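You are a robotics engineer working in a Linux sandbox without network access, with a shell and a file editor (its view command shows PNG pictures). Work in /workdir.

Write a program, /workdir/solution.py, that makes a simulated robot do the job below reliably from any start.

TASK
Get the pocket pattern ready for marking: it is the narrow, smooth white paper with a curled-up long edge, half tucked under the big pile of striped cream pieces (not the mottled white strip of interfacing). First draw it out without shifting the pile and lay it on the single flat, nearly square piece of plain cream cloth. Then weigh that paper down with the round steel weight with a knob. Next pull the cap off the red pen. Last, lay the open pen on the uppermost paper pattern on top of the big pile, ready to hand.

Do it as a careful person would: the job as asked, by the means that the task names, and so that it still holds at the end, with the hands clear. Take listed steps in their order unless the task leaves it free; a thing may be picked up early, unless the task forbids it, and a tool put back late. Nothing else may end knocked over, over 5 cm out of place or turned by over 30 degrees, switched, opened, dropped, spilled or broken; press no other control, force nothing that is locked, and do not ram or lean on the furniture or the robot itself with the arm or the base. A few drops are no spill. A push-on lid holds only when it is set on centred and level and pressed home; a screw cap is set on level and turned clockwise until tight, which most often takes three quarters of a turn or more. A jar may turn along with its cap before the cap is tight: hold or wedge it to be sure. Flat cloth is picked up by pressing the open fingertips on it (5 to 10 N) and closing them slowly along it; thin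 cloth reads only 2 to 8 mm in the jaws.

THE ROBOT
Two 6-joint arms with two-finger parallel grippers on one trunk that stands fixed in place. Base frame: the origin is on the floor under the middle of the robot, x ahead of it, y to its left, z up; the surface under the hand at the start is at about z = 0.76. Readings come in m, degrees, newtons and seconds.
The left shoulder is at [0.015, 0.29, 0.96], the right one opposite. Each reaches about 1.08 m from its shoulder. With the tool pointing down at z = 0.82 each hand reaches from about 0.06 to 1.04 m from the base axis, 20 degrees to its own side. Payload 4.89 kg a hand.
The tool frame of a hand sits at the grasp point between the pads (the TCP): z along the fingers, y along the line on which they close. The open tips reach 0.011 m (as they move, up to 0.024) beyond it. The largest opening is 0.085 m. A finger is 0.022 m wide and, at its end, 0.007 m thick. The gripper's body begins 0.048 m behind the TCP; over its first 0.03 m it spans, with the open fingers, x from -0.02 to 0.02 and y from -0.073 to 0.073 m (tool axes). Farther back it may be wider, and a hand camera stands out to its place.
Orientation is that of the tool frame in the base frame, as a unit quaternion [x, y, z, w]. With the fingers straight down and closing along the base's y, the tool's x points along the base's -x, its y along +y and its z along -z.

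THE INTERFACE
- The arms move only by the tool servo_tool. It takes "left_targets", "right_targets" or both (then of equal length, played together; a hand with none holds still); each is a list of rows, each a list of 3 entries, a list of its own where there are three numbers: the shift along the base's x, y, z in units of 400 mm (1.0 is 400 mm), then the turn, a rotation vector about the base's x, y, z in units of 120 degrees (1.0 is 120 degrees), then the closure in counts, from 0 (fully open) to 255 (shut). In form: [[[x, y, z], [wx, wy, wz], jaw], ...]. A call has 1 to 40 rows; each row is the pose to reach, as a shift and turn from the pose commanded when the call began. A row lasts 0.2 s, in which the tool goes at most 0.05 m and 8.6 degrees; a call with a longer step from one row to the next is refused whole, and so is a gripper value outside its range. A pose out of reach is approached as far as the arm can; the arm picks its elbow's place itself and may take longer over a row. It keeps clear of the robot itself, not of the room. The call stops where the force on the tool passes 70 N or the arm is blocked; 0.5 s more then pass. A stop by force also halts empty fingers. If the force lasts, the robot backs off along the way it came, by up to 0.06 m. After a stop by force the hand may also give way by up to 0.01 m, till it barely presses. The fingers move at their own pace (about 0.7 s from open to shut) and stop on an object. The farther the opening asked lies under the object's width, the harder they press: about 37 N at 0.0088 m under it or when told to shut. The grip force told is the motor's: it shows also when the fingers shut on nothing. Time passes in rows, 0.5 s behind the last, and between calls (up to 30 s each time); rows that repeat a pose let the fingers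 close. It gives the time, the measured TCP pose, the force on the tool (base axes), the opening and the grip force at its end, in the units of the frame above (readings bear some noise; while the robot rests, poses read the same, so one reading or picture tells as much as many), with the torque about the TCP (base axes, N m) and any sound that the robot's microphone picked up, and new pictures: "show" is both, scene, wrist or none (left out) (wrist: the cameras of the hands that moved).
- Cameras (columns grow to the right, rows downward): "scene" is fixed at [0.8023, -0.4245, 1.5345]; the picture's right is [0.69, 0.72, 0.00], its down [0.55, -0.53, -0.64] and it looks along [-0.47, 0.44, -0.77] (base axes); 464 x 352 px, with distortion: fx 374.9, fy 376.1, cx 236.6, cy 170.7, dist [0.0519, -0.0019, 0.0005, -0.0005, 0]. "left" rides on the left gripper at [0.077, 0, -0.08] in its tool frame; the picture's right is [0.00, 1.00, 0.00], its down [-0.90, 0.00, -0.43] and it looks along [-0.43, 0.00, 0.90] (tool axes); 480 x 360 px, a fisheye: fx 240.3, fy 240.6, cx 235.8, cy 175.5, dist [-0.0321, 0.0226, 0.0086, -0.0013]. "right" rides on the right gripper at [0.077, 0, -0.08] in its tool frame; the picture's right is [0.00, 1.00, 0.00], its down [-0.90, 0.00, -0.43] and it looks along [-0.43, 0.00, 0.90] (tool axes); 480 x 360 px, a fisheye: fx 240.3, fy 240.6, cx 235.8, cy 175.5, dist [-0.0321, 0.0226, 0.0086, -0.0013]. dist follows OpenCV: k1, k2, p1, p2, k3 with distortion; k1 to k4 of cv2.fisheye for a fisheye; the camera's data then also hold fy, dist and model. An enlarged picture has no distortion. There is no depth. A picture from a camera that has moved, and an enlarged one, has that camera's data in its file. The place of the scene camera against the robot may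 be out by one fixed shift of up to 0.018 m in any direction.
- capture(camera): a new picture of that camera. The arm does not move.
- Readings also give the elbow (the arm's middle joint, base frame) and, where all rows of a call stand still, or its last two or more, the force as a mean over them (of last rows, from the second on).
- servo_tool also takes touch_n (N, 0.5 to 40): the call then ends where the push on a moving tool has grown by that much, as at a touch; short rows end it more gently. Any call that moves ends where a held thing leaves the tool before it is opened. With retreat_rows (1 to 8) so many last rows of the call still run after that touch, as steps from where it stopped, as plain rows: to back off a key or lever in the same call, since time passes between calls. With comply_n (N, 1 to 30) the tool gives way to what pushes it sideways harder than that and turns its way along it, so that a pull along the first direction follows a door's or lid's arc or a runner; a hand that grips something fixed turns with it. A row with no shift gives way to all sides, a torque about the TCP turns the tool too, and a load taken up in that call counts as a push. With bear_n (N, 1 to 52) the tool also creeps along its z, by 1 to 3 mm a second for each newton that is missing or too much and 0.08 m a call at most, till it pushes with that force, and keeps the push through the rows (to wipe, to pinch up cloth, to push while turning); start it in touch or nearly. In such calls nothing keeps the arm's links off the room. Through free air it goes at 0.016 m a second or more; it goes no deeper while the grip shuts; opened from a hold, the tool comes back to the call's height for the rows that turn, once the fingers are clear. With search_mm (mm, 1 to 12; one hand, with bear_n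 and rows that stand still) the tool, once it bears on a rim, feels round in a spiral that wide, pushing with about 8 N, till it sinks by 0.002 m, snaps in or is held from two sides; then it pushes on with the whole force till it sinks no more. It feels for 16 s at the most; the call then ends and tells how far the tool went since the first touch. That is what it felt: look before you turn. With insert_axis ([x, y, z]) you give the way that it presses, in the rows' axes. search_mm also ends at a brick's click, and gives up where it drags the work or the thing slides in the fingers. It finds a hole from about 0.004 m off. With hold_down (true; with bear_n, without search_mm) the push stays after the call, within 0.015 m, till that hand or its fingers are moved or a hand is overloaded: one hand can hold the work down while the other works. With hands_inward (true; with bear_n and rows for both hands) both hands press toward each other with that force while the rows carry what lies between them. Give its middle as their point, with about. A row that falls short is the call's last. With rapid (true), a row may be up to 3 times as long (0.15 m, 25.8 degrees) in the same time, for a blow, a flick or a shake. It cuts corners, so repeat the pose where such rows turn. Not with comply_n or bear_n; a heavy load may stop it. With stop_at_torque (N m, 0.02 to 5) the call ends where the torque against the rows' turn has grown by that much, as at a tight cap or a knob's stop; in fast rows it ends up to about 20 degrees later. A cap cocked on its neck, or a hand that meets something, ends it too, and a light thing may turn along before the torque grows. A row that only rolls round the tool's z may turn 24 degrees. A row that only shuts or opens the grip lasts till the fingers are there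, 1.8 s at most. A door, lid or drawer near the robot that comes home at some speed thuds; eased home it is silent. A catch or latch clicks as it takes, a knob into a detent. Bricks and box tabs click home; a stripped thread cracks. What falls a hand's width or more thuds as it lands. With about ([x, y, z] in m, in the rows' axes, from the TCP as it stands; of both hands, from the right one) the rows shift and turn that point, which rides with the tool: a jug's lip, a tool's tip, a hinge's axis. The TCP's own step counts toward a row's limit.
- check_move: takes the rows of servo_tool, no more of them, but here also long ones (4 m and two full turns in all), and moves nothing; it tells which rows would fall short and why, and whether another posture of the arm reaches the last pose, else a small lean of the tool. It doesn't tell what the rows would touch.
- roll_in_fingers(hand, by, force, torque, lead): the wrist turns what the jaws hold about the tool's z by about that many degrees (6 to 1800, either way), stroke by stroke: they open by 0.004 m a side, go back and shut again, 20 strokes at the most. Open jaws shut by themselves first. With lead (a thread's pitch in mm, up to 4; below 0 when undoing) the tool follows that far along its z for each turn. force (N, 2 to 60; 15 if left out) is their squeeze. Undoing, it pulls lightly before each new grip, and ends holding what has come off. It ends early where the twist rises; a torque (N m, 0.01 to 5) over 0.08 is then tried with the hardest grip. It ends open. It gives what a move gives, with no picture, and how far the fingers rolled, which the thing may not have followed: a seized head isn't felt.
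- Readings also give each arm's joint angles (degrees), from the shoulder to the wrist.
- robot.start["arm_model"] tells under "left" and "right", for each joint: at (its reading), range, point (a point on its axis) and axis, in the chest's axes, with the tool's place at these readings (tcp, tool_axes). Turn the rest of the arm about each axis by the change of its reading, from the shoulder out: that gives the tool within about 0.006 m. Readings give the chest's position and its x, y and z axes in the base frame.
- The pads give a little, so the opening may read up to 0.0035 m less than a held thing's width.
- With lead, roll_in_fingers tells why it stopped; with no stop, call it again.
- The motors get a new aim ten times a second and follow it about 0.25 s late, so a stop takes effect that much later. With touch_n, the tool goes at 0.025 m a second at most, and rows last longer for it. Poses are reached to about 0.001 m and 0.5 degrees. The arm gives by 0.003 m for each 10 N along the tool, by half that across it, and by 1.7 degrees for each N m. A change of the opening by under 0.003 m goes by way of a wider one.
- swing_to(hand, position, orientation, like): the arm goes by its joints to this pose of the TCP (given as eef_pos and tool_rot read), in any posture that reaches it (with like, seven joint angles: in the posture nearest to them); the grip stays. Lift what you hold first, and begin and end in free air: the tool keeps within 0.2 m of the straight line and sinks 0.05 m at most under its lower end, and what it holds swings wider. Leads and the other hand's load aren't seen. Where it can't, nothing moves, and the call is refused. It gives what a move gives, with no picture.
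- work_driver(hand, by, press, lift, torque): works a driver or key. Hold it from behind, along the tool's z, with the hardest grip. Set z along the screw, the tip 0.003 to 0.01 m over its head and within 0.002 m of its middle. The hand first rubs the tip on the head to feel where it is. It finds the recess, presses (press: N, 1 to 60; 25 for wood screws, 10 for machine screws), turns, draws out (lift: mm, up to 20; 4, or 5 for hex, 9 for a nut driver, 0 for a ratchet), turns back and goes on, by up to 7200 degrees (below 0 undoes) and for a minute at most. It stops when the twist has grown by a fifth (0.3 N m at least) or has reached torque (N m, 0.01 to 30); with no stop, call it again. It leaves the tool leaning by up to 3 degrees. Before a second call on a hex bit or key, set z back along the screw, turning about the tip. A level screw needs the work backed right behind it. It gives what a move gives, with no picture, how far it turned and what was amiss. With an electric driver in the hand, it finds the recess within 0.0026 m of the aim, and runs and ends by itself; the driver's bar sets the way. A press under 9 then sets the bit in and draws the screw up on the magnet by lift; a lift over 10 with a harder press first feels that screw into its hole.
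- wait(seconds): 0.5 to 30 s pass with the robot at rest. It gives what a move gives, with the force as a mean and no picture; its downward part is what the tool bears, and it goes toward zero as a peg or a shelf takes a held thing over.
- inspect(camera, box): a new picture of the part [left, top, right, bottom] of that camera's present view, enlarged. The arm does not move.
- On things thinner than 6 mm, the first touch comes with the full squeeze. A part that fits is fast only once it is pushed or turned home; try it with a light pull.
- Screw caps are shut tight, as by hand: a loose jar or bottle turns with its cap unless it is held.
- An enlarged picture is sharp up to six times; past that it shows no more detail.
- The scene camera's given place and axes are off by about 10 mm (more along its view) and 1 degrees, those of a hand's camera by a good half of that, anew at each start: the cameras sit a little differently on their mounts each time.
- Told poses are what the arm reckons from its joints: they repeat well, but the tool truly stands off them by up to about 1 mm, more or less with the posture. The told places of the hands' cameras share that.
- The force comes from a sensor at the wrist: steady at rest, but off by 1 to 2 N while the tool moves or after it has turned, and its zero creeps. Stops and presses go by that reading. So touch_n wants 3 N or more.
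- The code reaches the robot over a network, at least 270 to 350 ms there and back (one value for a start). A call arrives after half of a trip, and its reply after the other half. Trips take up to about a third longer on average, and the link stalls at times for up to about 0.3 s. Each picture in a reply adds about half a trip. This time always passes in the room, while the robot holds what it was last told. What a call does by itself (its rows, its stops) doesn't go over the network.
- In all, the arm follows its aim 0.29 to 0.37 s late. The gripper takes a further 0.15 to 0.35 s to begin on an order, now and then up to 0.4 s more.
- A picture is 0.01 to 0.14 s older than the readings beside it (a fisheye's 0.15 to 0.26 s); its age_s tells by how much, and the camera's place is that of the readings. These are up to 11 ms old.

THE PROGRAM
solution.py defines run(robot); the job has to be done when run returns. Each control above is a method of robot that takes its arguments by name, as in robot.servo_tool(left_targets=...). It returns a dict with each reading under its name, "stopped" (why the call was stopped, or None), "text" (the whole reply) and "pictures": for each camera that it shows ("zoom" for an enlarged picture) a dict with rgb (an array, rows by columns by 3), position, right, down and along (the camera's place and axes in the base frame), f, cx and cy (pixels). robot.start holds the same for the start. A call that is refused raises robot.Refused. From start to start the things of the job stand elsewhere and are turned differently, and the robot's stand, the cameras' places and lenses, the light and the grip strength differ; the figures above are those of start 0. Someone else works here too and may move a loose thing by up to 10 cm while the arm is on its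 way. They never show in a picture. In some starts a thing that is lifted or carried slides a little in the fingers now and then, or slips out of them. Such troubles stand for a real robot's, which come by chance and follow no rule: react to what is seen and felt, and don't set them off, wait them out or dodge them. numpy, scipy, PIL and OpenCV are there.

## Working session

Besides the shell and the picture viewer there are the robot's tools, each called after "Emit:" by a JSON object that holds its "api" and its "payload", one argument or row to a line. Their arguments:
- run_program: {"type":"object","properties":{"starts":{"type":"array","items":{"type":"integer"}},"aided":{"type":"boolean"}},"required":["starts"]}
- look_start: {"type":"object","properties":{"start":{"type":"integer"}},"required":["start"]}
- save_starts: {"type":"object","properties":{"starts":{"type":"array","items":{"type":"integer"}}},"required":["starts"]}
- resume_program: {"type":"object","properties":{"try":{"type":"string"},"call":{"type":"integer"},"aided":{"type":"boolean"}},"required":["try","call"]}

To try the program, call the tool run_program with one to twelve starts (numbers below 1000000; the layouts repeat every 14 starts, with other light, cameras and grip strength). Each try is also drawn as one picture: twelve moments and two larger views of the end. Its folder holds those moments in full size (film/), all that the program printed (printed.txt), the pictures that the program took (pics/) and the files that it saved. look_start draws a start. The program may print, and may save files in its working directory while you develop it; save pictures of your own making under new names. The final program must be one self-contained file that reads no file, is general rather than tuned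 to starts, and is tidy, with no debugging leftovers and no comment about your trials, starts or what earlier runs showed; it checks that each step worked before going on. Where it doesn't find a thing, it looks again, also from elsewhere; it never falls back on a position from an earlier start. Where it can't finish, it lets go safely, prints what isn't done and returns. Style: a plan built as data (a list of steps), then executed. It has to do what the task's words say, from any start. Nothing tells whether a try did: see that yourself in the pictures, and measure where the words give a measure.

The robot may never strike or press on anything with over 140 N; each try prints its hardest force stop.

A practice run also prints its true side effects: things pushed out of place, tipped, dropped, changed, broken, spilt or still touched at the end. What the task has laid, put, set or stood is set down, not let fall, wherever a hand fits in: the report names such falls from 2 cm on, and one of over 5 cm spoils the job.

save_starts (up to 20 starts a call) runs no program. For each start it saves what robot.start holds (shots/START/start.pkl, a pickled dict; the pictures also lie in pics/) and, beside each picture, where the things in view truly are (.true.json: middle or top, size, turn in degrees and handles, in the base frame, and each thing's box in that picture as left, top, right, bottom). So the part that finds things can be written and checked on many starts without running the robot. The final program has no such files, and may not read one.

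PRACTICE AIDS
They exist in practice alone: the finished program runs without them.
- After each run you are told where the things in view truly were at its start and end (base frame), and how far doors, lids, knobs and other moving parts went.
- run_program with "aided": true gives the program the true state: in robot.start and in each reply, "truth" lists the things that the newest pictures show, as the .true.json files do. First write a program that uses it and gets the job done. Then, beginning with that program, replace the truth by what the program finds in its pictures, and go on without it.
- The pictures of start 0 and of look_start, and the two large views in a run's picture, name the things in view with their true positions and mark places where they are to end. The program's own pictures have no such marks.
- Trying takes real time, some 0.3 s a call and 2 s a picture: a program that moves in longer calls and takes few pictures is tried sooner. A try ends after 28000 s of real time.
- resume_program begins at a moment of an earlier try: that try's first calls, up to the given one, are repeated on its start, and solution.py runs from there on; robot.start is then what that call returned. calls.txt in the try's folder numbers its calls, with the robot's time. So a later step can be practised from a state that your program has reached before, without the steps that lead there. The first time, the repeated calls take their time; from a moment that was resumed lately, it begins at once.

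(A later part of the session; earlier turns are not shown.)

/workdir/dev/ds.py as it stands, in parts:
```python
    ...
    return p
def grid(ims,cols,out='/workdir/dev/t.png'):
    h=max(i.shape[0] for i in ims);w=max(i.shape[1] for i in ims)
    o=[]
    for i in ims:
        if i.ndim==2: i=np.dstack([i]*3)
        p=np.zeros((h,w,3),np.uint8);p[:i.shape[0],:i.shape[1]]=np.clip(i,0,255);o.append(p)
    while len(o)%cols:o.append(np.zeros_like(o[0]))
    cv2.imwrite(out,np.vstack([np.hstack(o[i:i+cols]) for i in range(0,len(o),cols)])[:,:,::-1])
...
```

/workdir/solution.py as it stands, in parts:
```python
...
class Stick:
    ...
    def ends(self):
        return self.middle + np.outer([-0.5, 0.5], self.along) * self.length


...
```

Emit:
{"api": "run_program", "payload": {
  "starts": [300,301,302,303,304,305,306]
}}

```text
start 300: the program ran to its end; ended at 147 s after 84 calls; force stops 0; side effects: none; picture: runs/025_start300/film.png
truly, at the start (base frame, m): pocket pattern middle [0.599, -0.103, 0.761], its own corners [[0.653, -0.133, 0.76], [0.706, -0.074, 0.762], [0.536, -0.071, 0.768], [0.513, -0.144, 0.76]], 100% lying open; pressing cloth middle [0.397, 0.258, 0.76], its own corners [[0.52, 0.12, 0.76], [0.514, 0.399, 0.76], [0.275, 0.395, 0.761], [0.28, 0.115, 0.761]], 100% lying open; pattern weight middle [0.451, 0.056, 0.775], turned 44.0 degrees; red fabric pen middle [0.407, -0.067, 0.766], turned -180.0 degrees; sleeve head pattern middle [0.595, -0.216, 0.783], its own corners [[0.664, -0.295, 0.783], [0.701, -0.131, 0.783], [0.538, -0.139, 0.783], [0.474, -0.297, 0.783]], 100% lying open; pin box lid middle [0.733, 0.124, 0.79], turned to -0.0 degrees (shut 0.0, open 175.0); pin box middle [0.733, 0.124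, 0.773], turned -173.0 degrees; collar pattern middle [0.666, -0.273, 0.777], its own corners [[0.713, -0.305, 0.777], [0.735, -0.258, 0.777], [0.615, -0.225, 0.777], [0.602, -0.302, 0.777]], 100% lying open; interfacing strip middle [0.643, 0.02, 0.761], its own corners [[0.759, -0.03, 0.764], [0.74, 0.058, 0.76], [0.548, 0.072, 0.762], [0.516, -0.013, 0.761]], 100% lying open; sleeve vent pattern middle [0.572, -0.268, 0.783], its own corners [[0.664, -0.326, 0.783], [0.673, -0.203, 0.783], [0.489, -0.208, 0.783], [0.465, -0.336, 0.783]], 100% lying open; cuff pattern middle [0.657, -0.384, 0.76], its own corners [[0.739, -0.433, 0.76], [0.72, -0.338, 0.76], [0.582, -0.339, 0.76], [0.588, -0.428, 0.76]], 100% lying open; folded top sleeve middle [0.572, -0.281, 0.782], its own corners [[0.701, -0.123, 0.777], [0.712, -0.128, 0.78], [0.485, -0.113, 0.781], [0.479, -0.112, 0.778]], 54% lying open; folded side panel middle [0.563, -0.299, 0.777], its own corners [[0.711, -0.129, 0.772], [0.722, -0.134, 0.775], [0.477, -0.119, 0.775], [0.471, -0.119, 0.773]], 54% lying open; folded front panel middle [0.55, -0.314, 0.772], its own corners [[0.724, -0.128, 0.767], [0.734, -0.133, 0.769], [0.472, -0.119, 0.77], [0.466, -0.118, 0.767]], 53% lying open; thread end middle [0.715, -0.458, 0.76]; folded back panel middle [0.548, -0.311, 0.763], its own corners [[0.736, -0.131, 0.761], [0.746, -0.135, 0.764], [0.466, -0.121, 0.764], [0.46, -0.121, 0.761]], 55% lying open
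truly, at the end (base frame, m): pocket pattern middle [0.406, 0.269, 0.762], its own corners [[0.378, 0.213, 0.763], [0.44, 0.164, 0.766], [0.435, 0.333, 0.767], [0.36, 0.352, 0.764]], 100% lying open; pressing cloth middle [0.397, 0.258, 0.76], its own corners [[0.52, 0.12, 0.76], [0.514, 0.399, 0.76], [0.275, 0.395, 0.761], [0.28, 0.115, 0.761]], 100% lying open; pattern weight middle [0.406, 0.271, 0.776], turned 44.0 degrees; red fabric pen middle [0.596, -0.223, 0.788], turned 178.0 degrees; sleeve head pattern middle [0.595, -0.216, 0.783], its own corners [[0.664, -0.295, 0.783], [0.701, -0.131, 0.783], [0.538, -0.139, 0.783], [0.474, -0.297, 0.783]], 100% lying open; pin box lid middle [0.733, 0.124, 0.79], turned to -0.0 degrees (shut 0.0, open 175.0); pin box middle [0.733, 0.124, 0.773], turned -173.0 degrees; collar pattern middle [0.666, -0.273, 0.777], its own corners [[0.713, -0.305, 0.777], [0.735, -0.258, 0.777], [0.615, -0.225, 0.777], [0.602, -0.302, 0.777]], 100% lying open; interfacing strip middle [0.643, 0.02, 0.761], its own corners [[0.759, -0.03, 0.764], [0.74, 0.058, 0.76], [0.548, 0.072, 0.762], [0.516, -0.013, 0.761]], 100% lying open; sleeve vent pattern middle [0.572, -0.268, 0.783], its own corners [[0.664, -0.326, 0.783], [0.673, -0.203, 0.783], [0.489, -0.208, 0.783], [0.465, -0.336, 0.783]], 100% lying open; cuff pattern middle [0.657, -0.384, 0.76], its own corners [[0.739, -0.433, 0.76], [0.72, -0.338, 0.76], [0.582, -0.339, 0.76], [0.588, -0.428, 0.76]], 100% lying open; folded top sleeve middle [0.572, -0.281, 0.782], its own corners [[0.701, -0.123, 0.777], [0.712, -0.128, 0.78], [0.485, -0.113, 0.781], [0.479, -0.112, 0.778]], 54% lying open; folded side panel middle [0.563, -0.299, 0.777], its own corners [[0.711, -0.129, 0.772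], [0.722, -0.134, 0.775], [0.477, -0.119, 0.775], [0.471, -0.119, 0.773]], 54% lying open; folded front panel middle [0.55, -0.314, 0.772], its own corners [[0.724, -0.128, 0.767], [0.734, -0.133, 0.769], [0.472, -0.119, 0.77], [0.466, -0.118, 0.767]], 53% lying open; folded back panel middle [0.548, -0.311, 0.763], its own corners [[0.736, -0.131, 0.761], [0.746, -0.135, 0.764], [0.466, -0.121, 0.764], [0.46, -0.121, 0.761]], 55% lying open; folded pocket bag middle [0.63, -0.567, 0.803], its own corners [[0.531, -0.639, 0.798], [0.532, -0.628, 0.8], [0.734, -0.626, 0.81], [0.733, -0.637, 0.808]], 54% lying open
truly, parts that move: pin box lid turns from 0 (shut) to 175 (open) degrees: -0 at the start, -0 to -0 on the way, -0 at the end
All steps are done.

start 301: the program ran to its end; ended at 138 s after 76 calls; force stops 0; side effects: none; picture: runs/025_start301/film.png
truly, at the start (base frame, m): pocket pattern middle [0.549, -0.153, 0.761], its own corners [[0.603, -0.183, 0.76], [0.656, -0.124, 0.762], [0.486, -0.121, 0.768], [0.463, -0.194, 0.76]], 100% lying open; pressing cloth middle [0.347, 0.208, 0.76], its own corners [[0.47, 0.07, 0.76], [0.464, 0.349, 0.76], [0.225, 0.345, 0.761], [0.23, 0.065, 0.761]], 100% lying open; pattern weight middle [0.212, 0.022, 0.775], turned -161.0 degrees; red fabric pen middle [0.357, -0.117, 0.766], turned -180.0 degrees; sleeve head pattern middle [0.545, -0.266, 0.783], its own corners [[0.614, -0.345, 0.783], [0.651, -0.181, 0.783], [0.488, -0.189, 0.783], [0.424, -0.347, 0.783]], 100% lying open; collar pattern middle [0.616, -0.323, 0.777], its own corners [[0.663, -0.355, 0.777], [0.685, -0.308, 0.777], [0.565, -0.275, 0.777], [0.552, -0.352, 0.777]], 100% lying open; pin box lid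 middle [0.683, 0.074, 0.79], turned to -0.0 degrees (shut 0.0, open 175.0); cuff pattern middle [0.607, -0.434, 0.76], its own corners [[0.689, -0.483, 0.76], [0.67, -0.388, 0.76], [0.532, -0.389, 0.76], [0.538, -0.478, 0.76]], 100% lying open; sleeve vent pattern middle [0.522, -0.318, 0.783], its own corners [[0.614, -0.376, 0.783], [0.623, -0.253, 0.783], [0.439, -0.258, 0.783], [0.415, -0.386, 0.783]], 100% lying open; folded top sleeve middle [0.522, -0.331, 0.782], its own corners [[0.651, -0.173, 0.777], [0.662, -0.178, 0.78], [0.435, -0.163, 0.781], [0.429, -0.162, 0.778]], 54% lying open; folded side panel middle [0.513, -0.349, 0.777], its own corners [[0.661, -0.179, 0.772], [0.672, -0.184, 0.775], [0.427, -0.169, 0.775], [0.421, -0.169, 0.773]], 54% lying open; pin box middle [0.683, 0.074, 0.773], turned -173.0 degrees; folded front panel middle [0.5, -0.364, 0.772], its own corners [[0.674, -0.179, 0.767], [0.684, -0.183, 0.769], [0.422, -0.169, 0.77], [0.416, -0.168, 0.767]], 53% lying open; folded back panel middle [0.498, -0.361, 0.763], its own corners [[0.686, -0.181, 0.761], [0.696, -0.185, 0.764], [0.416, -0.171, 0.764], [0.41, -0.171, 0.761]], 55% lying open; interfacing strip middle [0.593, -0.03, 0.761], its own corners [[0.709, -0.08, 0.764], [0.69, 0.008, 0.76], [0.498, 0.022, 0.762], [0.466, -0.063, 0.761]], 100% lying open; folded pocket bag middle [0.58, -0.617, 0.803], its own corners [[0.481, -0.689, 0.798], [0.483, -0.678, 0.8], [0.684, -0.676, 0.81], [0.683, -0.687, 0.808]], 54% lying open
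truly, at the end (base frame, m): pocket pattern middle [0.355, 0.218, 0.762], its own corners [[0.326, 0.163, 0.763], [0.386, 0.113, 0.765], [0.386, 0.282, 0.767], [0.312, 0.303, 0.763]], 100% lying open; pressing cloth middle [0.347, 0.208, 0.76], its own corners [[0.47, 0.07, 0.76], [0.464, 0.349, 0.76], [0.225, 0.345, 0.761], [0.23, 0.065, 0.761]], 100% lying open; pattern weight middle [0.354, 0.222, 0.776], turned -161.0 degrees; red fabric pen middle [0.542, -0.271, 0.788], turned -4.0 degrees; sleeve head pattern middle [0.545, -0.266, 0.783], its own corners [[0.614, -0.345, 0.783], [0.651, -0.181, 0.783], [0.488, -0.189, 0.783], [0.424, -0.347, 0.783]], 100% lying open; collar pattern middle [0.616, -0.323, 0.777], its own corners [[0.663, -0.355, 0.777], [0.685, -0.308, 0.777], [0.565, -0.275, 0.777], [0.552, -0.352, 0.777]], 100% lying open; pin box lid middle [0.683, 0.074, 0.79], turned to -0.0 degrees (shut 0.0, open 175.0); cuff pattern middle [0.607, -0.434, 0.76], its own corners [[0.689, -0.483, 0.76], [0.67, -0.388, 0.76], [0.532, -0.389, 0.76], [0.538, -0.478, 0.76]], 100% lying open; sleeve vent pattern middle [0.522, -0.318, 0.783], its own corners [[0.614, -0.376, 0.783], [0.623, -0.253, 0.783], [0.439, -0.258, 0.783], [0.415, -0.386, 0.783]], 100% lying open; folded top sleeve middle [0.522, -0.331, 0.782], its own corners [[0.651, -0.173, 0.777], [0.662, -0.178, 0.78], [0.435, -0.163, 0.781], [0.429, -0.162, 0.778]], 54% lying open; folded side panel middle [0.513, -0.349, 0.777], its own corners [[0.661, -0.179, 0.772], [0.672, -0.184, 0.775], [0.427, -0.169, 0.775], [0.421, -0.169, 0.773]], 54% lying open; pin box middle [0.683, 0.074, 0.773], turned -173.0 degrees; folded front panel middle [0.5, -0.364, 0.772], its own corners [[0.674, -0.179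, 0.767], [0.684, -0.183, 0.769], [0.422, -0.169, 0.77], [0.416, -0.168, 0.767]], 53% lying open; folded back panel middle [0.498, -0.361, 0.763], its own corners [[0.686, -0.181, 0.761], [0.696, -0.185, 0.764], [0.416, -0.171, 0.764], [0.41, -0.171, 0.761]], 55% lying open; interfacing strip middle [0.593, -0.03, 0.761], its own corners [[0.709, -0.08, 0.764], [0.69, 0.008, 0.76], [0.498, 0.022, 0.762], [0.466, -0.063, 0.761]], 100% lying open; folded pocket bag middle [0.58, -0.617, 0.803], its own corners [[0.481, -0.689, 0.798], [0.483, -0.678, 0.8], [0.684, -0.676, 0.81], [0.683, -0.687, 0.808]], 54% lying open
truly, parts that move: pin box lid turns from 0 (shut) to 175 (open) degrees: -0 at the start, -0 to -0 on the way, -0 at the end
All steps are done.

start 302: the program ran to its end; ended at 142 s after 76 calls; force stops 0; side effects: none; picture: runs/025_start302/film.png
truly, at the start (base frame, m): pocket pattern middle [0.549, -0.103, 0.761], its own corners [[0.603, -0.133, 0.76], [0.656, -0.074, 0.762], [0.486, -0.071, 0.768], [0.463, -0.144, 0.76]], 100% lying open; pressing cloth middle [0.347, 0.258, 0.76], its own corners [[0.47, 0.12, 0.76], [0.464, 0.399, 0.76], [0.225, 0.395, 0.761], [0.23, 0.115, 0.761]], 100% lying open; pattern weight middle [0.24, -0.155, 0.775], turned 0.0 degrees; red fabric pen middle [0.357, -0.067, 0.766], turned -180.0 degrees; sleeve head pattern middle [0.545, -0.216, 0.783], its own corners [[0.614, -0.295, 0.783], [0.651, -0.131, 0.783], [0.488, -0.139, 0.783], [0.424, -0.297, 0.783]], 100% lying open; collar pattern middle [0.616, -0.273, 0.777], its own corners [[0.663, -0.305, 0.777], [0.685, -0.258, 0.777], [0.565, -0.225, 0.777], [0.552, -0.302, 0.777]], 100% lying open; cuff pattern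 middle [0.607, -0.384, 0.76], its own corners [[0.689, -0.433, 0.76], [0.67, -0.338, 0.76], [0.532, -0.339, 0.76], [0.538, -0.428, 0.76]], 100% lying open; sleeve vent pattern middle [0.522, -0.268, 0.783], its own corners [[0.614, -0.326, 0.783], [0.623, -0.203, 0.783], [0.439, -0.208, 0.783], [0.415, -0.336, 0.783]], 100% lying open; folded top sleeve middle [0.522, -0.281, 0.782], its own corners [[0.651, -0.123, 0.777], [0.662, -0.128, 0.78], [0.435, -0.113, 0.781], [0.429, -0.112, 0.778]], 54% lying open; folded side panel middle [0.513, -0.299, 0.777], its own corners [[0.661, -0.129, 0.772], [0.672, -0.134, 0.775], [0.427, -0.119, 0.775], [0.421, -0.119, 0.773]], 54% lying open; pin box lid middle [0.683, 0.124, 0.79], turned to -0.0 degrees (shut 0.0, open 175.0); folded front panel middle [0.5, -0.314, 0.772], its own corners [[0.674, -0.129, 0.767], [0.684, -0.133, 0.769], [0.422, -0.119, 0.77], [0.416, -0.118, 0.767]], 53% lying open; folded back panel middle [0.498, -0.311, 0.763], its own corners [[0.686, -0.131, 0.761], [0.696, -0.135, 0.764], [0.416, -0.121, 0.764], [0.41, -0.121, 0.761]], 55% lying open; pin box middle [0.683, 0.124, 0.773], turned -173.0 degrees; interfacing strip middle [0.593, 0.02, 0.761], its own corners [[0.709, -0.03, 0.764], [0.69, 0.058, 0.76], [0.498, 0.072, 0.762], [0.466, -0.013, 0.761]], 100% lying open; folded pocket bag middle [0.58, -0.567, 0.803], its own corners [[0.481, -0.639, 0.798], [0.482, -0.628, 0.8], [0.684, -0.626, 0.81], [0.683, -0.637, 0.808]], 54% lying open
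truly, at the end (base frame, m): pocket pattern middle [0.358, 0.269, 0.762], its own corners [[0.33, 0.213, 0.763], [0.392, 0.165, 0.766], [0.386, 0.334, 0.767], [0.311, 0.352, 0.763]], 100% lying open; pressing cloth middle [0.347, 0.258, 0.76], its own corners [[0.47, 0.12, 0.76], [0.464, 0.399, 0.76], [0.225, 0.395, 0.761], [0.23, 0.115, 0.761]], 100% lying open; pattern weight middle [0.356, 0.273, 0.776], turned 0.0 degrees; red fabric pen middle [0.544, -0.219, 0.788], turned -4.0 degrees; sleeve head pattern middle [0.545, -0.216, 0.783], its own corners [[0.614, -0.295, 0.783], [0.651, -0.131, 0.783], [0.488, -0.139, 0.783], [0.424, -0.297, 0.783]], 100% lying open; collar pattern middle [0.616, -0.273, 0.777], its own corners [[0.663, -0.305, 0.777], [0.685, -0.258, 0.777], [0.565, -0.225, 0.777], [0.552, -0.302, 0.777]], 100% lying open; cuff pattern middle [0.607, -0.384, 0.76], its own corners [[0.689, -0.433, 0.76], [0.67, -0.338, 0.76], [0.532, -0.339, 0.76], [0.538, -0.428, 0.76]], 100% lying open; sleeve vent pattern middle [0.522, -0.268, 0.783], its own corners [[0.614, -0.326, 0.783], [0.623, -0.203, 0.783], [0.439, -0.208, 0.783], [0.415, -0.336, 0.783]], 100% lying open; folded top sleeve middle [0.522, -0.281, 0.782], its own corners [[0.651, -0.123, 0.777], [0.662, -0.128, 0.78], [0.435, -0.113, 0.781], [0.429, -0.112, 0.778]], 54% lying open; pin box lid middle [0.683, 0.124, 0.79], turned to -0.0 degrees (shut 0.0, open 175.0); folded side panel middle [0.513, -0.299, 0.777], its own corners [[0.661, -0.129, 0.772], [0.672, -0.134, 0.775], [0.427, -0.119, 0.775], [0.421, -0.119, 0.773]], 54% lying open; folded front panel middle [0.5, -0.314, 0.772], its own corners [[0.674, -0.128, 0.767], [0.684, -0.133, 0.769], [0.422, -0.119, 0.77], [0.416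, -0.118, 0.767]], 53% lying open; folded back panel middle [0.498, -0.311, 0.763], its own corners [[0.686, -0.131, 0.761], [0.696, -0.135, 0.764], [0.416, -0.121, 0.764], [0.41, -0.121, 0.761]], 55% lying open; pin box middle [0.683, 0.124, 0.773], turned -173.0 degrees; interfacing strip middle [0.593, 0.02, 0.761], its own corners [[0.709, -0.03, 0.764], [0.69, 0.058, 0.76], [0.498, 0.072, 0.762], [0.466, -0.013, 0.761]], 100% lying open; folded pocket bag middle [0.58, -0.567, 0.803], its own corners [[0.481, -0.639, 0.798], [0.482, -0.628, 0.8], [0.684, -0.626, 0.81], [0.683, -0.637, 0.808]], 54% lying open
truly, parts that move: pin box lid turns from 0 (shut) to 175 (open) degrees: -0 at the start, -0 to -0 on the way, -0 at the end
All steps are done.

start 303: the program ran to its end; ended at 141 s after 76 calls; force stops 0; side effects: none; picture: runs/025_start303/film.png
truly, at the start (base frame, m): pocket pattern middle [0.599, -0.103, 0.761], its own corners [[0.653, -0.134, 0.76], [0.706, -0.075, 0.762], [0.536, -0.071, 0.768], [0.513, -0.144, 0.76]], 100% lying open; pressing cloth middle [0.397, 0.257, 0.76], its own corners [[0.52, 0.12, 0.76], [0.514, 0.399, 0.76], [0.275, 0.395, 0.761], [0.28, 0.115, 0.761]], 100% lying open; pattern weight middle [0.323, -0.08, 0.775], turned 23.0 degrees; red fabric pen middle [0.407, -0.067, 0.766], turned -180.0 degrees; sleeve head pattern middle [0.595, -0.216, 0.783], its own corners [[0.664, -0.295, 0.783], [0.701, -0.132, 0.783], [0.538, -0.139, 0.783], [0.474, -0.298, 0.783]], 100% lying open; sleeve vent pattern middle [0.571, -0.268, 0.783], its own corners [[0.664, -0.326, 0.783], [0.673, -0.204, 0.783], [0.489, -0.208, 0.783], [0.464, -0.336, 0.783]], 100% lying open; folded top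 sleeve middle [0.572, -0.281, 0.782], its own corners [[0.701, -0.123, 0.777], [0.712, -0.128, 0.78], [0.485, -0.113, 0.781], [0.479, -0.113, 0.778]], 54% lying open; collar pattern middle [0.666, -0.273, 0.777], its own corners [[0.712, -0.306, 0.777], [0.735, -0.258, 0.777], [0.615, -0.225, 0.777], [0.602, -0.302, 0.777]], 100% lying open; folded side panel middle [0.563, -0.299, 0.777], its own corners [[0.711, -0.129, 0.772], [0.721, -0.134, 0.775], [0.477, -0.119, 0.775], [0.471, -0.119, 0.773]], 54% lying open; folded front panel middle [0.55, -0.314, 0.772], its own corners [[0.724, -0.129, 0.767], [0.734, -0.134, 0.769], [0.472, -0.119, 0.77], [0.466, -0.118, 0.767]], 53% lying open; folded back panel middle [0.548, -0.311, 0.763], its own corners [[0.736, -0.132, 0.761], [0.746, -0.136, 0.764], [0.466, -0.122, 0.764], [0.46, -0.121, 0.761]], 55% lying open; pin box lid middle [0.733, 0.124, 0.79], turned to -0.0 degrees (shut 0.0, open 175.0); cuff pattern middle [0.657, -0.385, 0.76], its own corners [[0.739, -0.433, 0.76], [0.72, -0.338, 0.76], [0.582, -0.339, 0.76], [0.588, -0.428, 0.76]], 100% lying open; pin box middle [0.733, 0.124, 0.773], turned -173.0 degrees; interfacing strip middle [0.643, 0.02, 0.761], its own corners [[0.759, -0.031, 0.764], [0.74, 0.058, 0.76], [0.548, 0.072, 0.762], [0.516, -0.013, 0.761]], 100% lying open; pen cap middle [0.405, -0.125, 0.766], turned 180.0 degrees
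truly, at the end (base frame, m): pocket pattern middle [0.397, 0.27, 0.762], its own corners [[0.372, 0.213, 0.763], [0.436, 0.167, 0.765], [0.423, 0.336, 0.767], [0.348, 0.351, 0.763]], 100% lying open; pressing cloth middle [0.397, 0.257, 0.76], its own corners [[0.52, 0.12, 0.76], [0.514, 0.399, 0.76], [0.275, 0.395, 0.761], [0.28, 0.115, 0.761]], 100% lying open; pattern weight middle [0.395, 0.275, 0.776], turned 26.0 degrees; red fabric pen middle [0.595, -0.223, 0.788], turned 178.0 degrees; sleeve head pattern middle [0.595, -0.216, 0.783], its own corners [[0.664, -0.295, 0.783], [0.701, -0.131, 0.783], [0.538, -0.139, 0.783], [0.474, -0.298, 0.783]], 100% lying open; sleeve vent pattern middle [0.571, -0.268, 0.783], its own corners [[0.664, -0.326, 0.783], [0.673, -0.204, 0.783], [0.489, -0.208, 0.783], [0.464, -0.336, 0.783]], 100% lying open; folded top sleeve middle [0.572, -0.281, 0.782], its own corners [[0.701, -0.123, 0.777], [0.712, -0.128, 0.78], [0.485, -0.113, 0.781], [0.479, -0.113, 0.778]], 54% lying open; collar pattern middle [0.666, -0.273, 0.777], its own corners [[0.712, -0.306, 0.777], [0.735, -0.258, 0.777], [0.615, -0.225, 0.777], [0.602, -0.302, 0.777]], 100% lying open; folded side panel middle [0.563, -0.299, 0.777], its own corners [[0.711, -0.129, 0.772], [0.721, -0.134, 0.775], [0.477, -0.119, 0.775], [0.471, -0.119, 0.773]], 54% lying open; folded front panel middle [0.55, -0.314, 0.772], its own corners [[0.724, -0.129, 0.767], [0.734, -0.134, 0.769], [0.472, -0.119, 0.77], [0.466, -0.118, 0.767]], 53% lying open; folded back panel middle [0.548, -0.311, 0.763], its own corners [[0.736, -0.132, 0.761], [0.746, -0.136, 0.764], [0.466, -0.122, 0.764], [0.46, -0.121, 0.761]], 55% lying open; pin box lid middle [0.733, 0.124, 0.79],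 turned to -0.0 degrees (shut 0.0, open 175.0); cuff pattern middle [0.657, -0.385, 0.76], its own corners [[0.739, -0.433, 0.76], [0.72, -0.338, 0.76], [0.582, -0.339, 0.76], [0.588, -0.428, 0.76]], 100% lying open; pin box middle [0.733, 0.124, 0.773], turned -173.0 degrees; interfacing strip middle [0.643, 0.02, 0.761], its own corners [[0.759, -0.031, 0.764], [0.74, 0.058, 0.76], [0.548, 0.072, 0.762], [0.516, -0.013, 0.761]], 100% lying open; pen cap middle [0.403, -0.125, 0.766], turned 178.0 degrees
truly, parts that move: pin box lid turns from 0 (shut) to 175 (open) degrees: -0 at the start, -0 to -0 on the way, -0 at the end
All steps are done.

start 304: the program ran to its end; ended at 138 s after 76 calls; force stops 0; side effects: none; picture: runs/025_start304/film.png
truly, at the start (base frame, m): pocket pattern middle [0.649, -0.153, 0.761], its own corners [[0.703, -0.184, 0.76], [0.756, -0.125, 0.762], [0.586, -0.121, 0.768], [0.563, -0.194, 0.76]], 100% lying open; pressing cloth middle [0.447, 0.207, 0.76], its own corners [[0.57, 0.07, 0.76], [0.564, 0.349, 0.76], [0.325, 0.345, 0.761], [0.33, 0.065, 0.761]], 100% lying open; pattern weight middle [0.326, -0.085, 0.775], turned -32.0 degrees; red fabric pen middle [0.457, -0.117, 0.766], turned -180.0 degrees; sleeve head pattern middle [0.645, -0.266, 0.783], its own corners [[0.714, -0.345, 0.783], [0.751, -0.182, 0.783], [0.588, -0.189, 0.783], [0.524, -0.348, 0.783]], 100% lying open; pin box lid middle [0.783, 0.074, 0.79], turned to -0.0 degrees (shut 0.0, open 175.0); pin box middle [0.783, 0.074, 0.773], turned -173.0 degrees; pen cap middle [0.455, -0.175, 0.766], turned 180.0 degrees; sleeve vent pattern middle [0.621, -0.318, 0.783], its own corners [[0.714, -0.376, 0.783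], [0.723, -0.254, 0.783], [0.539, -0.258, 0.783], [0.514, -0.386, 0.783]], 100% lying open; folded top sleeve middle [0.622, -0.331, 0.782], its own corners [[0.751, -0.173, 0.777], [0.762, -0.178, 0.78], [0.535, -0.163, 0.781], [0.529, -0.163, 0.778]], 54% lying open; folded side panel middle [0.613, -0.349, 0.777], its own corners [[0.761, -0.179, 0.772], [0.771, -0.184, 0.775], [0.527, -0.169, 0.775], [0.521, -0.169, 0.773]], 54% lying open; folded front panel middle [0.6, -0.364, 0.772], its own corners [[0.774, -0.179, 0.767], [0.784, -0.184, 0.769], [0.522, -0.169, 0.77], [0.516, -0.168, 0.767]], 53% lying open; folded back panel middle [0.598, -0.361, 0.763], its own corners [[0.786, -0.182, 0.761], [0.796, -0.186, 0.764], [0.516, -0.172, 0.764], [0.51, -0.171, 0.761]], 55% lying open; interfacing strip middle [0.693, -0.03, 0.761], its own corners [[0.809, -0.081, 0.764], [0.79, 0.008, 0.76], [0.598, 0.022, 0.762], [0.566, -0.063, 0.761]], 100% lying open; collar pattern middle [0.716, -0.323, 0.777], its own corners [[0.762, -0.356, 0.777], [0.785, -0.308, 0.777], [0.665, -0.275, 0.777], [0.652, -0.352, 0.777]], 100% lying open; cuff pattern middle [0.707, -0.435, 0.76], its own corners [[0.789, -0.483, 0.76], [0.77, -0.388, 0.76], [0.632, -0.389, 0.76], [0.638, -0.478, 0.76]], 100% lying open
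truly, at the end (base frame, m): pocket pattern middle [0.455, 0.22, 0.762], its own corners [[0.426, 0.165, 0.762], [0.487, 0.115, 0.764], [0.485, 0.284, 0.767], [0.41, 0.305, 0.763]], 100% lying open; pressing cloth middle [0.447, 0.207, 0.76], its own corners [[0.57, 0.07, 0.76], [0.564, 0.349, 0.76], [0.325, 0.345, 0.761], [0.33, 0.065, 0.761]], 100% lying open; pattern weight middle [0.453, 0.219, 0.776], turned -35.0 degrees; red fabric pen middle [0.65, -0.271, 0.788], turned 179.0 degrees; sleeve head pattern middle [0.644, -0.266, 0.783], its own corners [[0.714, -0.344, 0.783], [0.75, -0.18, 0.783], [0.586, -0.189, 0.783], [0.524, -0.349, 0.783]], 100% lying open; pin box lid middle [0.783, 0.074, 0.79], turned to -0.0 degrees (shut 0.0, open 175.0); pin box middle [0.783, 0.074, 0.773], turned -173.0 degrees; pen cap middle [0.456, -0.175, 0.766], turned 178.0 degrees; sleeve vent pattern middle [0.621, -0.318, 0.783], its own corners [[0.714, -0.376, 0.783], [0.723, -0.254, 0.783], [0.539, -0.258, 0.783], [0.514, -0.386, 0.783]], 100% lying open; folded top sleeve middle [0.622, -0.331, 0.782], its own corners [[0.751, -0.173, 0.777], [0.762, -0.178, 0.78], [0.535, -0.163, 0.781], [0.529, -0.163, 0.778]], 54% lying open; folded side panel middle [0.613, -0.349, 0.777], its own corners [[0.761, -0.179, 0.772], [0.771, -0.184, 0.775], [0.527, -0.169, 0.775], [0.521, -0.169, 0.773]], 54% lying open; folded front panel middle [0.6, -0.364, 0.772], its own corners [[0.774, -0.179, 0.767], [0.784, -0.184, 0.769], [0.522, -0.169, 0.77], [0.516, -0.168, 0.767]], 53% lying open; folded back panel middle [0.598, -0.361, 0.763], its own corners [[0.786, -0.182, 0.761], [0.796, -0.186, 0.764], [0.516, -0.172, 0.764], [0.51, -0.171, 0.761]], 55% lying open; interfacing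 strip middle [0.693, -0.03, 0.761], its own corners [[0.809, -0.081, 0.764], [0.79, 0.008, 0.76], [0.598, 0.022, 0.762], [0.566, -0.063, 0.761]], 100% lying open; collar pattern middle [0.716, -0.323, 0.777], its own corners [[0.762, -0.356, 0.777], [0.785, -0.308, 0.777], [0.665, -0.275, 0.777], [0.652, -0.352, 0.777]], 100% lying open; cuff pattern middle [0.707, -0.435, 0.76], its own corners [[0.789, -0.483, 0.76], [0.77, -0.388, 0.76], [0.632, -0.389, 0.76], [0.638, -0.478, 0.76]], 100% lying open
truly, parts that move: pin box lid turns from 0 (shut) to 175 (open) degrees: -0 at the start, -0 to -0 on the way, -0 at the end
All steps are done.

start 305: the program ran to its end; ended at 148 s after 78 calls; force stops 0; side effects: none; picture: runs/025_start305/film.png
truly, at the start (base frame, m): pocket pattern middle [0.599, -0.103, 0.761], its own corners [[0.653, -0.134, 0.76], [0.706, -0.075, 0.762], [0.536, -0.071, 0.768], [0.513, -0.144, 0.76]], 100% lying open; pressing cloth middle [0.397, 0.257, 0.76], its own corners [[0.52, 0.12, 0.76], [0.514, 0.399, 0.76], [0.275, 0.395, 0.761], [0.28, 0.115, 0.761]], 100% lying open; pattern weight middle [0.461, 0.076, 0.775], turned -60.0 degrees; red fabric pen middle [0.407, -0.067, 0.766], turned -180.0 degrees; sleeve head pattern middle [0.595, -0.216, 0.783], its own corners [[0.664, -0.295, 0.783], [0.701, -0.132, 0.783], [0.538, -0.139, 0.783], [0.474, -0.298, 0.783]], 100% lying open; pin box lid middle [0.733, 0.124, 0.79], turned to -0.0 degrees (shut 0.0, open 175.0); pin box middle [0.733, 0.124, 0.773], turned -173.0 degrees; sleeve vent pattern middle [0.571, -0.268, 0.783], its own corners [[0.664, -0.326, 0.783], [0.673, -0.204, 0.783], [0.489, -0.208, 0.783], [0.464, -0.336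, 0.783]], 100% lying open; folded top sleeve middle [0.572, -0.281, 0.782], its own corners [[0.701, -0.123, 0.777], [0.712, -0.128, 0.78], [0.485, -0.113, 0.781], [0.479, -0.113, 0.778]], 54% lying open; folded side panel middle [0.563, -0.299, 0.777], its own corners [[0.711, -0.129, 0.772], [0.721, -0.134, 0.775], [0.477, -0.119, 0.775], [0.471, -0.119, 0.773]], 54% lying open; folded front panel middle [0.55, -0.314, 0.772], its own corners [[0.724, -0.129, 0.767], [0.734, -0.134, 0.769], [0.472, -0.119, 0.77], [0.466, -0.118, 0.767]], 53% lying open; folded back panel middle [0.548, -0.311, 0.763], its own corners [[0.736, -0.132, 0.761], [0.746, -0.136, 0.764], [0.466, -0.122, 0.764], [0.46, -0.121, 0.761]], 55% lying open; interfacing strip middle [0.643, 0.02, 0.761], its own corners [[0.759, -0.031, 0.764], [0.74, 0.058, 0.76], [0.548, 0.072, 0.762], [0.516, -0.013, 0.761]], 100% lying open; collar pattern middle [0.666, -0.273, 0.777], its own corners [[0.712, -0.306, 0.777], [0.735, -0.258, 0.777], [0.615, -0.225, 0.777], [0.602, -0.302, 0.777]], 100% lying open; cuff pattern middle [0.657, -0.385, 0.76], its own corners [[0.739, -0.433, 0.76], [0.72, -0.338, 0.76], [0.582, -0.339, 0.76], [0.588, -0.428, 0.76]], 100% lying open; pen cap middle [0.405, -0.125, 0.766], turned 180.0 degrees
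truly, at the end (base frame, m): pocket pattern middle [0.405, 0.271, 0.762], its own corners [[0.377, 0.215, 0.763], [0.439, 0.166, 0.765], [0.434, 0.336, 0.767], [0.359, 0.354, 0.763]], 100% lying open; pressing cloth middle [0.397, 0.257, 0.76], its own corners [[0.52, 0.12, 0.76], [0.514, 0.399, 0.76], [0.275, 0.395, 0.761], [0.28, 0.115, 0.761]], 100% lying open; pattern weight middle [0.403, 0.274, 0.776], turned -63.0 degrees; red fabric pen middle [0.598, -0.221, 0.788], turned 178.0 degrees; sleeve head pattern middle [0.595, -0.216, 0.783], its own corners [[0.664, -0.295, 0.783], [0.701, -0.131, 0.783], [0.538, -0.139, 0.783], [0.474, -0.298, 0.783]], 100% lying open; pin box lid middle [0.733, 0.124, 0.79], turned to -0.0 degrees (shut 0.0, open 175.0); pin box middle [0.733, 0.124, 0.773], turned -173.0 degrees; sleeve vent pattern middle [0.571, -0.268, 0.783], its own corners [[0.664, -0.326, 0.783], [0.673, -0.204, 0.783], [0.489, -0.208, 0.783], [0.464, -0.336, 0.783]], 100% lying open; folded top sleeve middle [0.572, -0.281, 0.782], its own corners [[0.701, -0.123, 0.777], [0.712, -0.128, 0.78], [0.485, -0.113, 0.781], [0.479, -0.113, 0.778]], 54% lying open; folded side panel middle [0.563, -0.299, 0.777], its own corners [[0.711, -0.129, 0.772], [0.721, -0.134, 0.775], [0.477, -0.119, 0.775], [0.471, -0.119, 0.773]], 54% lying open; folded front panel middle [0.55, -0.314, 0.772], its own corners [[0.724, -0.129, 0.767], [0.734, -0.134, 0.769], [0.472, -0.119, 0.77], [0.466, -0.118, 0.767]], 53% lying open; folded back panel middle [0.548, -0.311, 0.763], its own corners [[0.736, -0.132, 0.761], [0.746, -0.136, 0.764], [0.466, -0.122, 0.764], [0.46, -0.121, 0.761]], 55% lying open; interfacing strip middle [0.643, 0.02, 0.761], its own corners [[0.759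, -0.031, 0.764], [0.74, 0.058, 0.76], [0.548, 0.072, 0.762], [0.516, -0.013, 0.761]], 100% lying open; collar pattern middle [0.666, -0.273, 0.777], its own corners [[0.712, -0.306, 0.777], [0.735, -0.258, 0.777], [0.615, -0.225, 0.777], [0.602, -0.302, 0.777]], 100% lying open; cuff pattern middle [0.657, -0.385, 0.76], its own corners [[0.739, -0.433, 0.76], [0.72, -0.338, 0.76], [0.582, -0.339, 0.76], [0.588, -0.428, 0.76]], 100% lying open; pen cap middle [0.405, -0.125, 0.766], turned 177.0 degrees
truly, parts that move: pin box lid turns from 0 (shut) to 175 (open) degrees: -0 at the start, -0 to -0 on the way, -0 at the end
All steps are done.

start 306: the program ran to its end; ended at 144 s after 77 calls; force stops 0; side effects: none; picture: runs/025_start306/film.png
truly, at the start (base frame, m): pocket pattern middle [0.549, -0.103, 0.761], its own corners [[0.603, -0.134, 0.76], [0.656, -0.075, 0.762], [0.486, -0.071, 0.768], [0.463, -0.144, 0.76]], 100% lying open; pressing cloth middle [0.347, 0.257, 0.76], its own corners [[0.47, 0.12, 0.76], [0.464, 0.399, 0.76], [0.225, 0.395, 0.761], [0.23, 0.115, 0.761]], 100% lying open; pattern weight middle [0.428, 0.037, 0.775], turned -126.0 degrees; red fabric pen middle [0.357, -0.067, 0.766], turned -180.0 degrees; sleeve head pattern middle [0.545, -0.216, 0.783], its own corners [[0.614, -0.295, 0.783], [0.651, -0.132, 0.783], [0.488, -0.139, 0.783], [0.424, -0.298, 0.783]], 100% lying open; pin box lid middle [0.683, 0.124, 0.79], turned to -0.0 degrees (shut 0.0, open 175.0); collar pattern middle [0.616, -0.273, 0.777], its own corners [[0.662, -0.306, 0.777], [0.685, -0.258, 0.777], [0.565, -0.225, 0.777], [0.552, -0.302, 0.777]], 100% lying open; sleeve vent pattern middle [0.521, -0.268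, 0.783], its own corners [[0.614, -0.326, 0.783], [0.623, -0.204, 0.783], [0.439, -0.208, 0.783], [0.414, -0.336, 0.783]], 100% lying open; folded top sleeve middle [0.522, -0.281, 0.782], its own corners [[0.651, -0.123, 0.777], [0.662, -0.128, 0.78], [0.435, -0.113, 0.781], [0.429, -0.113, 0.778]], 54% lying open; pin box middle [0.683, 0.124, 0.773], turned -173.0 degrees; folded side panel middle [0.513, -0.299, 0.777], its own corners [[0.661, -0.129, 0.772], [0.671, -0.134, 0.775], [0.427, -0.119, 0.775], [0.421, -0.119, 0.773]], 54% lying open; folded front panel middle [0.5, -0.314, 0.772], its own corners [[0.674, -0.129, 0.767], [0.684, -0.134, 0.769], [0.422, -0.119, 0.77], [0.416, -0.118, 0.767]], 53% lying open; folded back panel middle [0.498, -0.311, 0.763], its own corners [[0.686, -0.132, 0.761], [0.696, -0.136, 0.764], [0.416, -0.122, 0.764], [0.41, -0.121, 0.761]], 55% lying open; cuff pattern middle [0.607, -0.385, 0.76], its own corners [[0.689, -0.433, 0.76], [0.67, -0.338, 0.76], [0.532, -0.339, 0.76], [0.538, -0.428, 0.76]], 100% lying open; paper offcut middle [0.809, 0.597, 0.761], its own corners [[0.857, 0.549, 0.765], [0.831, 0.596, 0.76], [0.766, 0.661, 0.76], [0.84, 0.527, 0.76]], 100% lying open; folded front facing middle [0.79, -0.086, 0.767], its own corners [[0.868, 0.231, 0.766], [0.953, 0.217, 0.766], [0.721, 0.243, 0.766], [0.738, 0.255, 0.766]], 62% lying open
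truly, at the end (base frame, m): pocket pattern middle [0.35, 0.269, 0.762], its own corners [[0.322, 0.214, 0.763], [0.384, 0.164, 0.766], [0.379, 0.334, 0.767], [0.304, 0.353, 0.763]], 100% lying open; pressing cloth middle [0.347, 0.257, 0.76], its own corners [[0.47, 0.12, 0.76], [0.464, 0.399, 0.76], [0.225, 0.395, 0.761], [0.23, 0.115, 0.761]], 100% lying open; pattern weight middle [0.348, 0.273, 0.776], turned -133.0 degrees; red fabric pen middle [0.543, -0.222, 0.788], turned -3.0 degrees; sleeve head pattern middle [0.545, -0.216, 0.783], its own corners [[0.614, -0.295, 0.783], [0.651, -0.131, 0.783], [0.488, -0.139, 0.783], [0.424, -0.298, 0.783]], 100% lying open; pin box lid middle [0.683, 0.124, 0.79], turned to -0.0 degrees (shut 0.0, open 175.0); collar pattern middle [0.616, -0.273, 0.777], its own corners [[0.662, -0.306, 0.777], [0.685, -0.258, 0.777], [0.565, -0.225, 0.777], [0.552, -0.302, 0.777]], 100% lying open; sleeve vent pattern middle [0.521, -0.268, 0.783], its own corners [[0.614, -0.326, 0.783], [0.623, -0.204, 0.783], [0.439, -0.208, 0.783], [0.414, -0.336, 0.783]], 100% lying open; folded top sleeve middle [0.522, -0.281, 0.782], its own corners [[0.651, -0.123, 0.777], [0.662, -0.128, 0.78], [0.435, -0.113, 0.781], [0.429, -0.113, 0.778]], 54% lying open; pin box middle [0.683, 0.124, 0.773], turned -173.0 degrees; folded side panel middle [0.513, -0.299, 0.777], its own corners [[0.661, -0.129, 0.772], [0.671, -0.134, 0.775], [0.427, -0.119, 0.775], [0.421, -0.119, 0.773]], 54% lying open; folded front panel middle [0.5, -0.314, 0.772], its own corners [[0.674, -0.129, 0.767], [0.684, -0.134, 0.769], [0.422, -0.119, 0.77], [0.416, -0.118, 0.767]], 53% lying open; folded back panel middle [0.498, -0.311, 0.763], its own corners [[0.686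, -0.132, 0.761], [0.696, -0.136, 0.764], [0.416, -0.122, 0.764], [0.41, -0.121, 0.761]], 55% lying open; cuff pattern middle [0.607, -0.385, 0.76], its own corners [[0.689, -0.433, 0.76], [0.67, -0.338, 0.76], [0.532, -0.339, 0.76], [0.538, -0.428, 0.76]], 100% lying open; paper offcut middle [0.809, 0.597, 0.761], its own corners [[0.857, 0.549, 0.765], [0.831, 0.596, 0.76], [0.766, 0.661, 0.76], [0.84, 0.527, 0.76]], 100% lying open; folded front facing middle [0.79, -0.086, 0.767], its own corners [[0.868, 0.231, 0.766], [0.953, 0.217, 0.766], [0.721, 0.243, 0.766], [0.738, 0.255, 0.766]], 62% lying open
truly, parts that move: pin box lid turns from 0 (shut) to 175 (open) degrees: -0 at the start, -0 to -0 on the way, -0 at the end
All steps are done.
```

```bash
cd /workdir && md5sum solution.py && ls runs | tail -9
cat > dev/ends.py <<'E'
# python3 dev/ends.py RUNPREFIX -> dev/t.png : per run the weighted paper, the cap check and the laid pen
import sys,glob,cv2,numpy as np
cols=[]
for d in sorted(glob.glob(f'/workdir/runs/{sys.argv[1]}_start*')):
    L=sorted(glob.glob(d+'/pics/*_left.png')); R=sorted(glob.glob(d+'/pics/*_right.png'))
    ims=[]
    for f in (R[-1],L[-1],sorted(glob.glob(d+'/film/*.png'))[-1]):
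        im=cv2.resize(cv2.imread(f),(272,204),interpolation=cv2.INTER_AREA)
        cv2.putText(im,d[-3:]+' '+f.split('/')[-1][:-4],(4,14),0,0.45,(0,255,0),1); ims.append(im)
    cols.append(np.vstack(ims))
cv2.imwrite('/workdir/dev/t.png',np.hstack(cols))
E
python3 dev/ends.py 025; ls runs/025_start300/pics | grep png | tr '\n' ' '
```

```text
b045d2505d5a6900eea29a68627cbdb2  solution.py
024_start236
024_start237
025_start300
025_start301
025_start302
025_start303
025_start304
025_start305
025_start306
000_left.png 000_right.png 000_scene.png 002_left.png 003_zoom.png 006_zoom.png 008_zoom.png 009_zoom.png 011_zoom.png 013_left.png 014_zoom.png 017_zoom.png 020_zoom.png 022_zoom.png 044_zoom.png 045_zoom.png 046_zoom.png 047_zoom.png 051_left.png 064_zoom.png 065_zoom.png 066_zoom.png 067_zoom.png 068_zoom.png 069_zoom.png 072_zoom.png 075_zoom.png 078_left.png 082_left.png 092_right.png 096_left.png 103_left.png 
```

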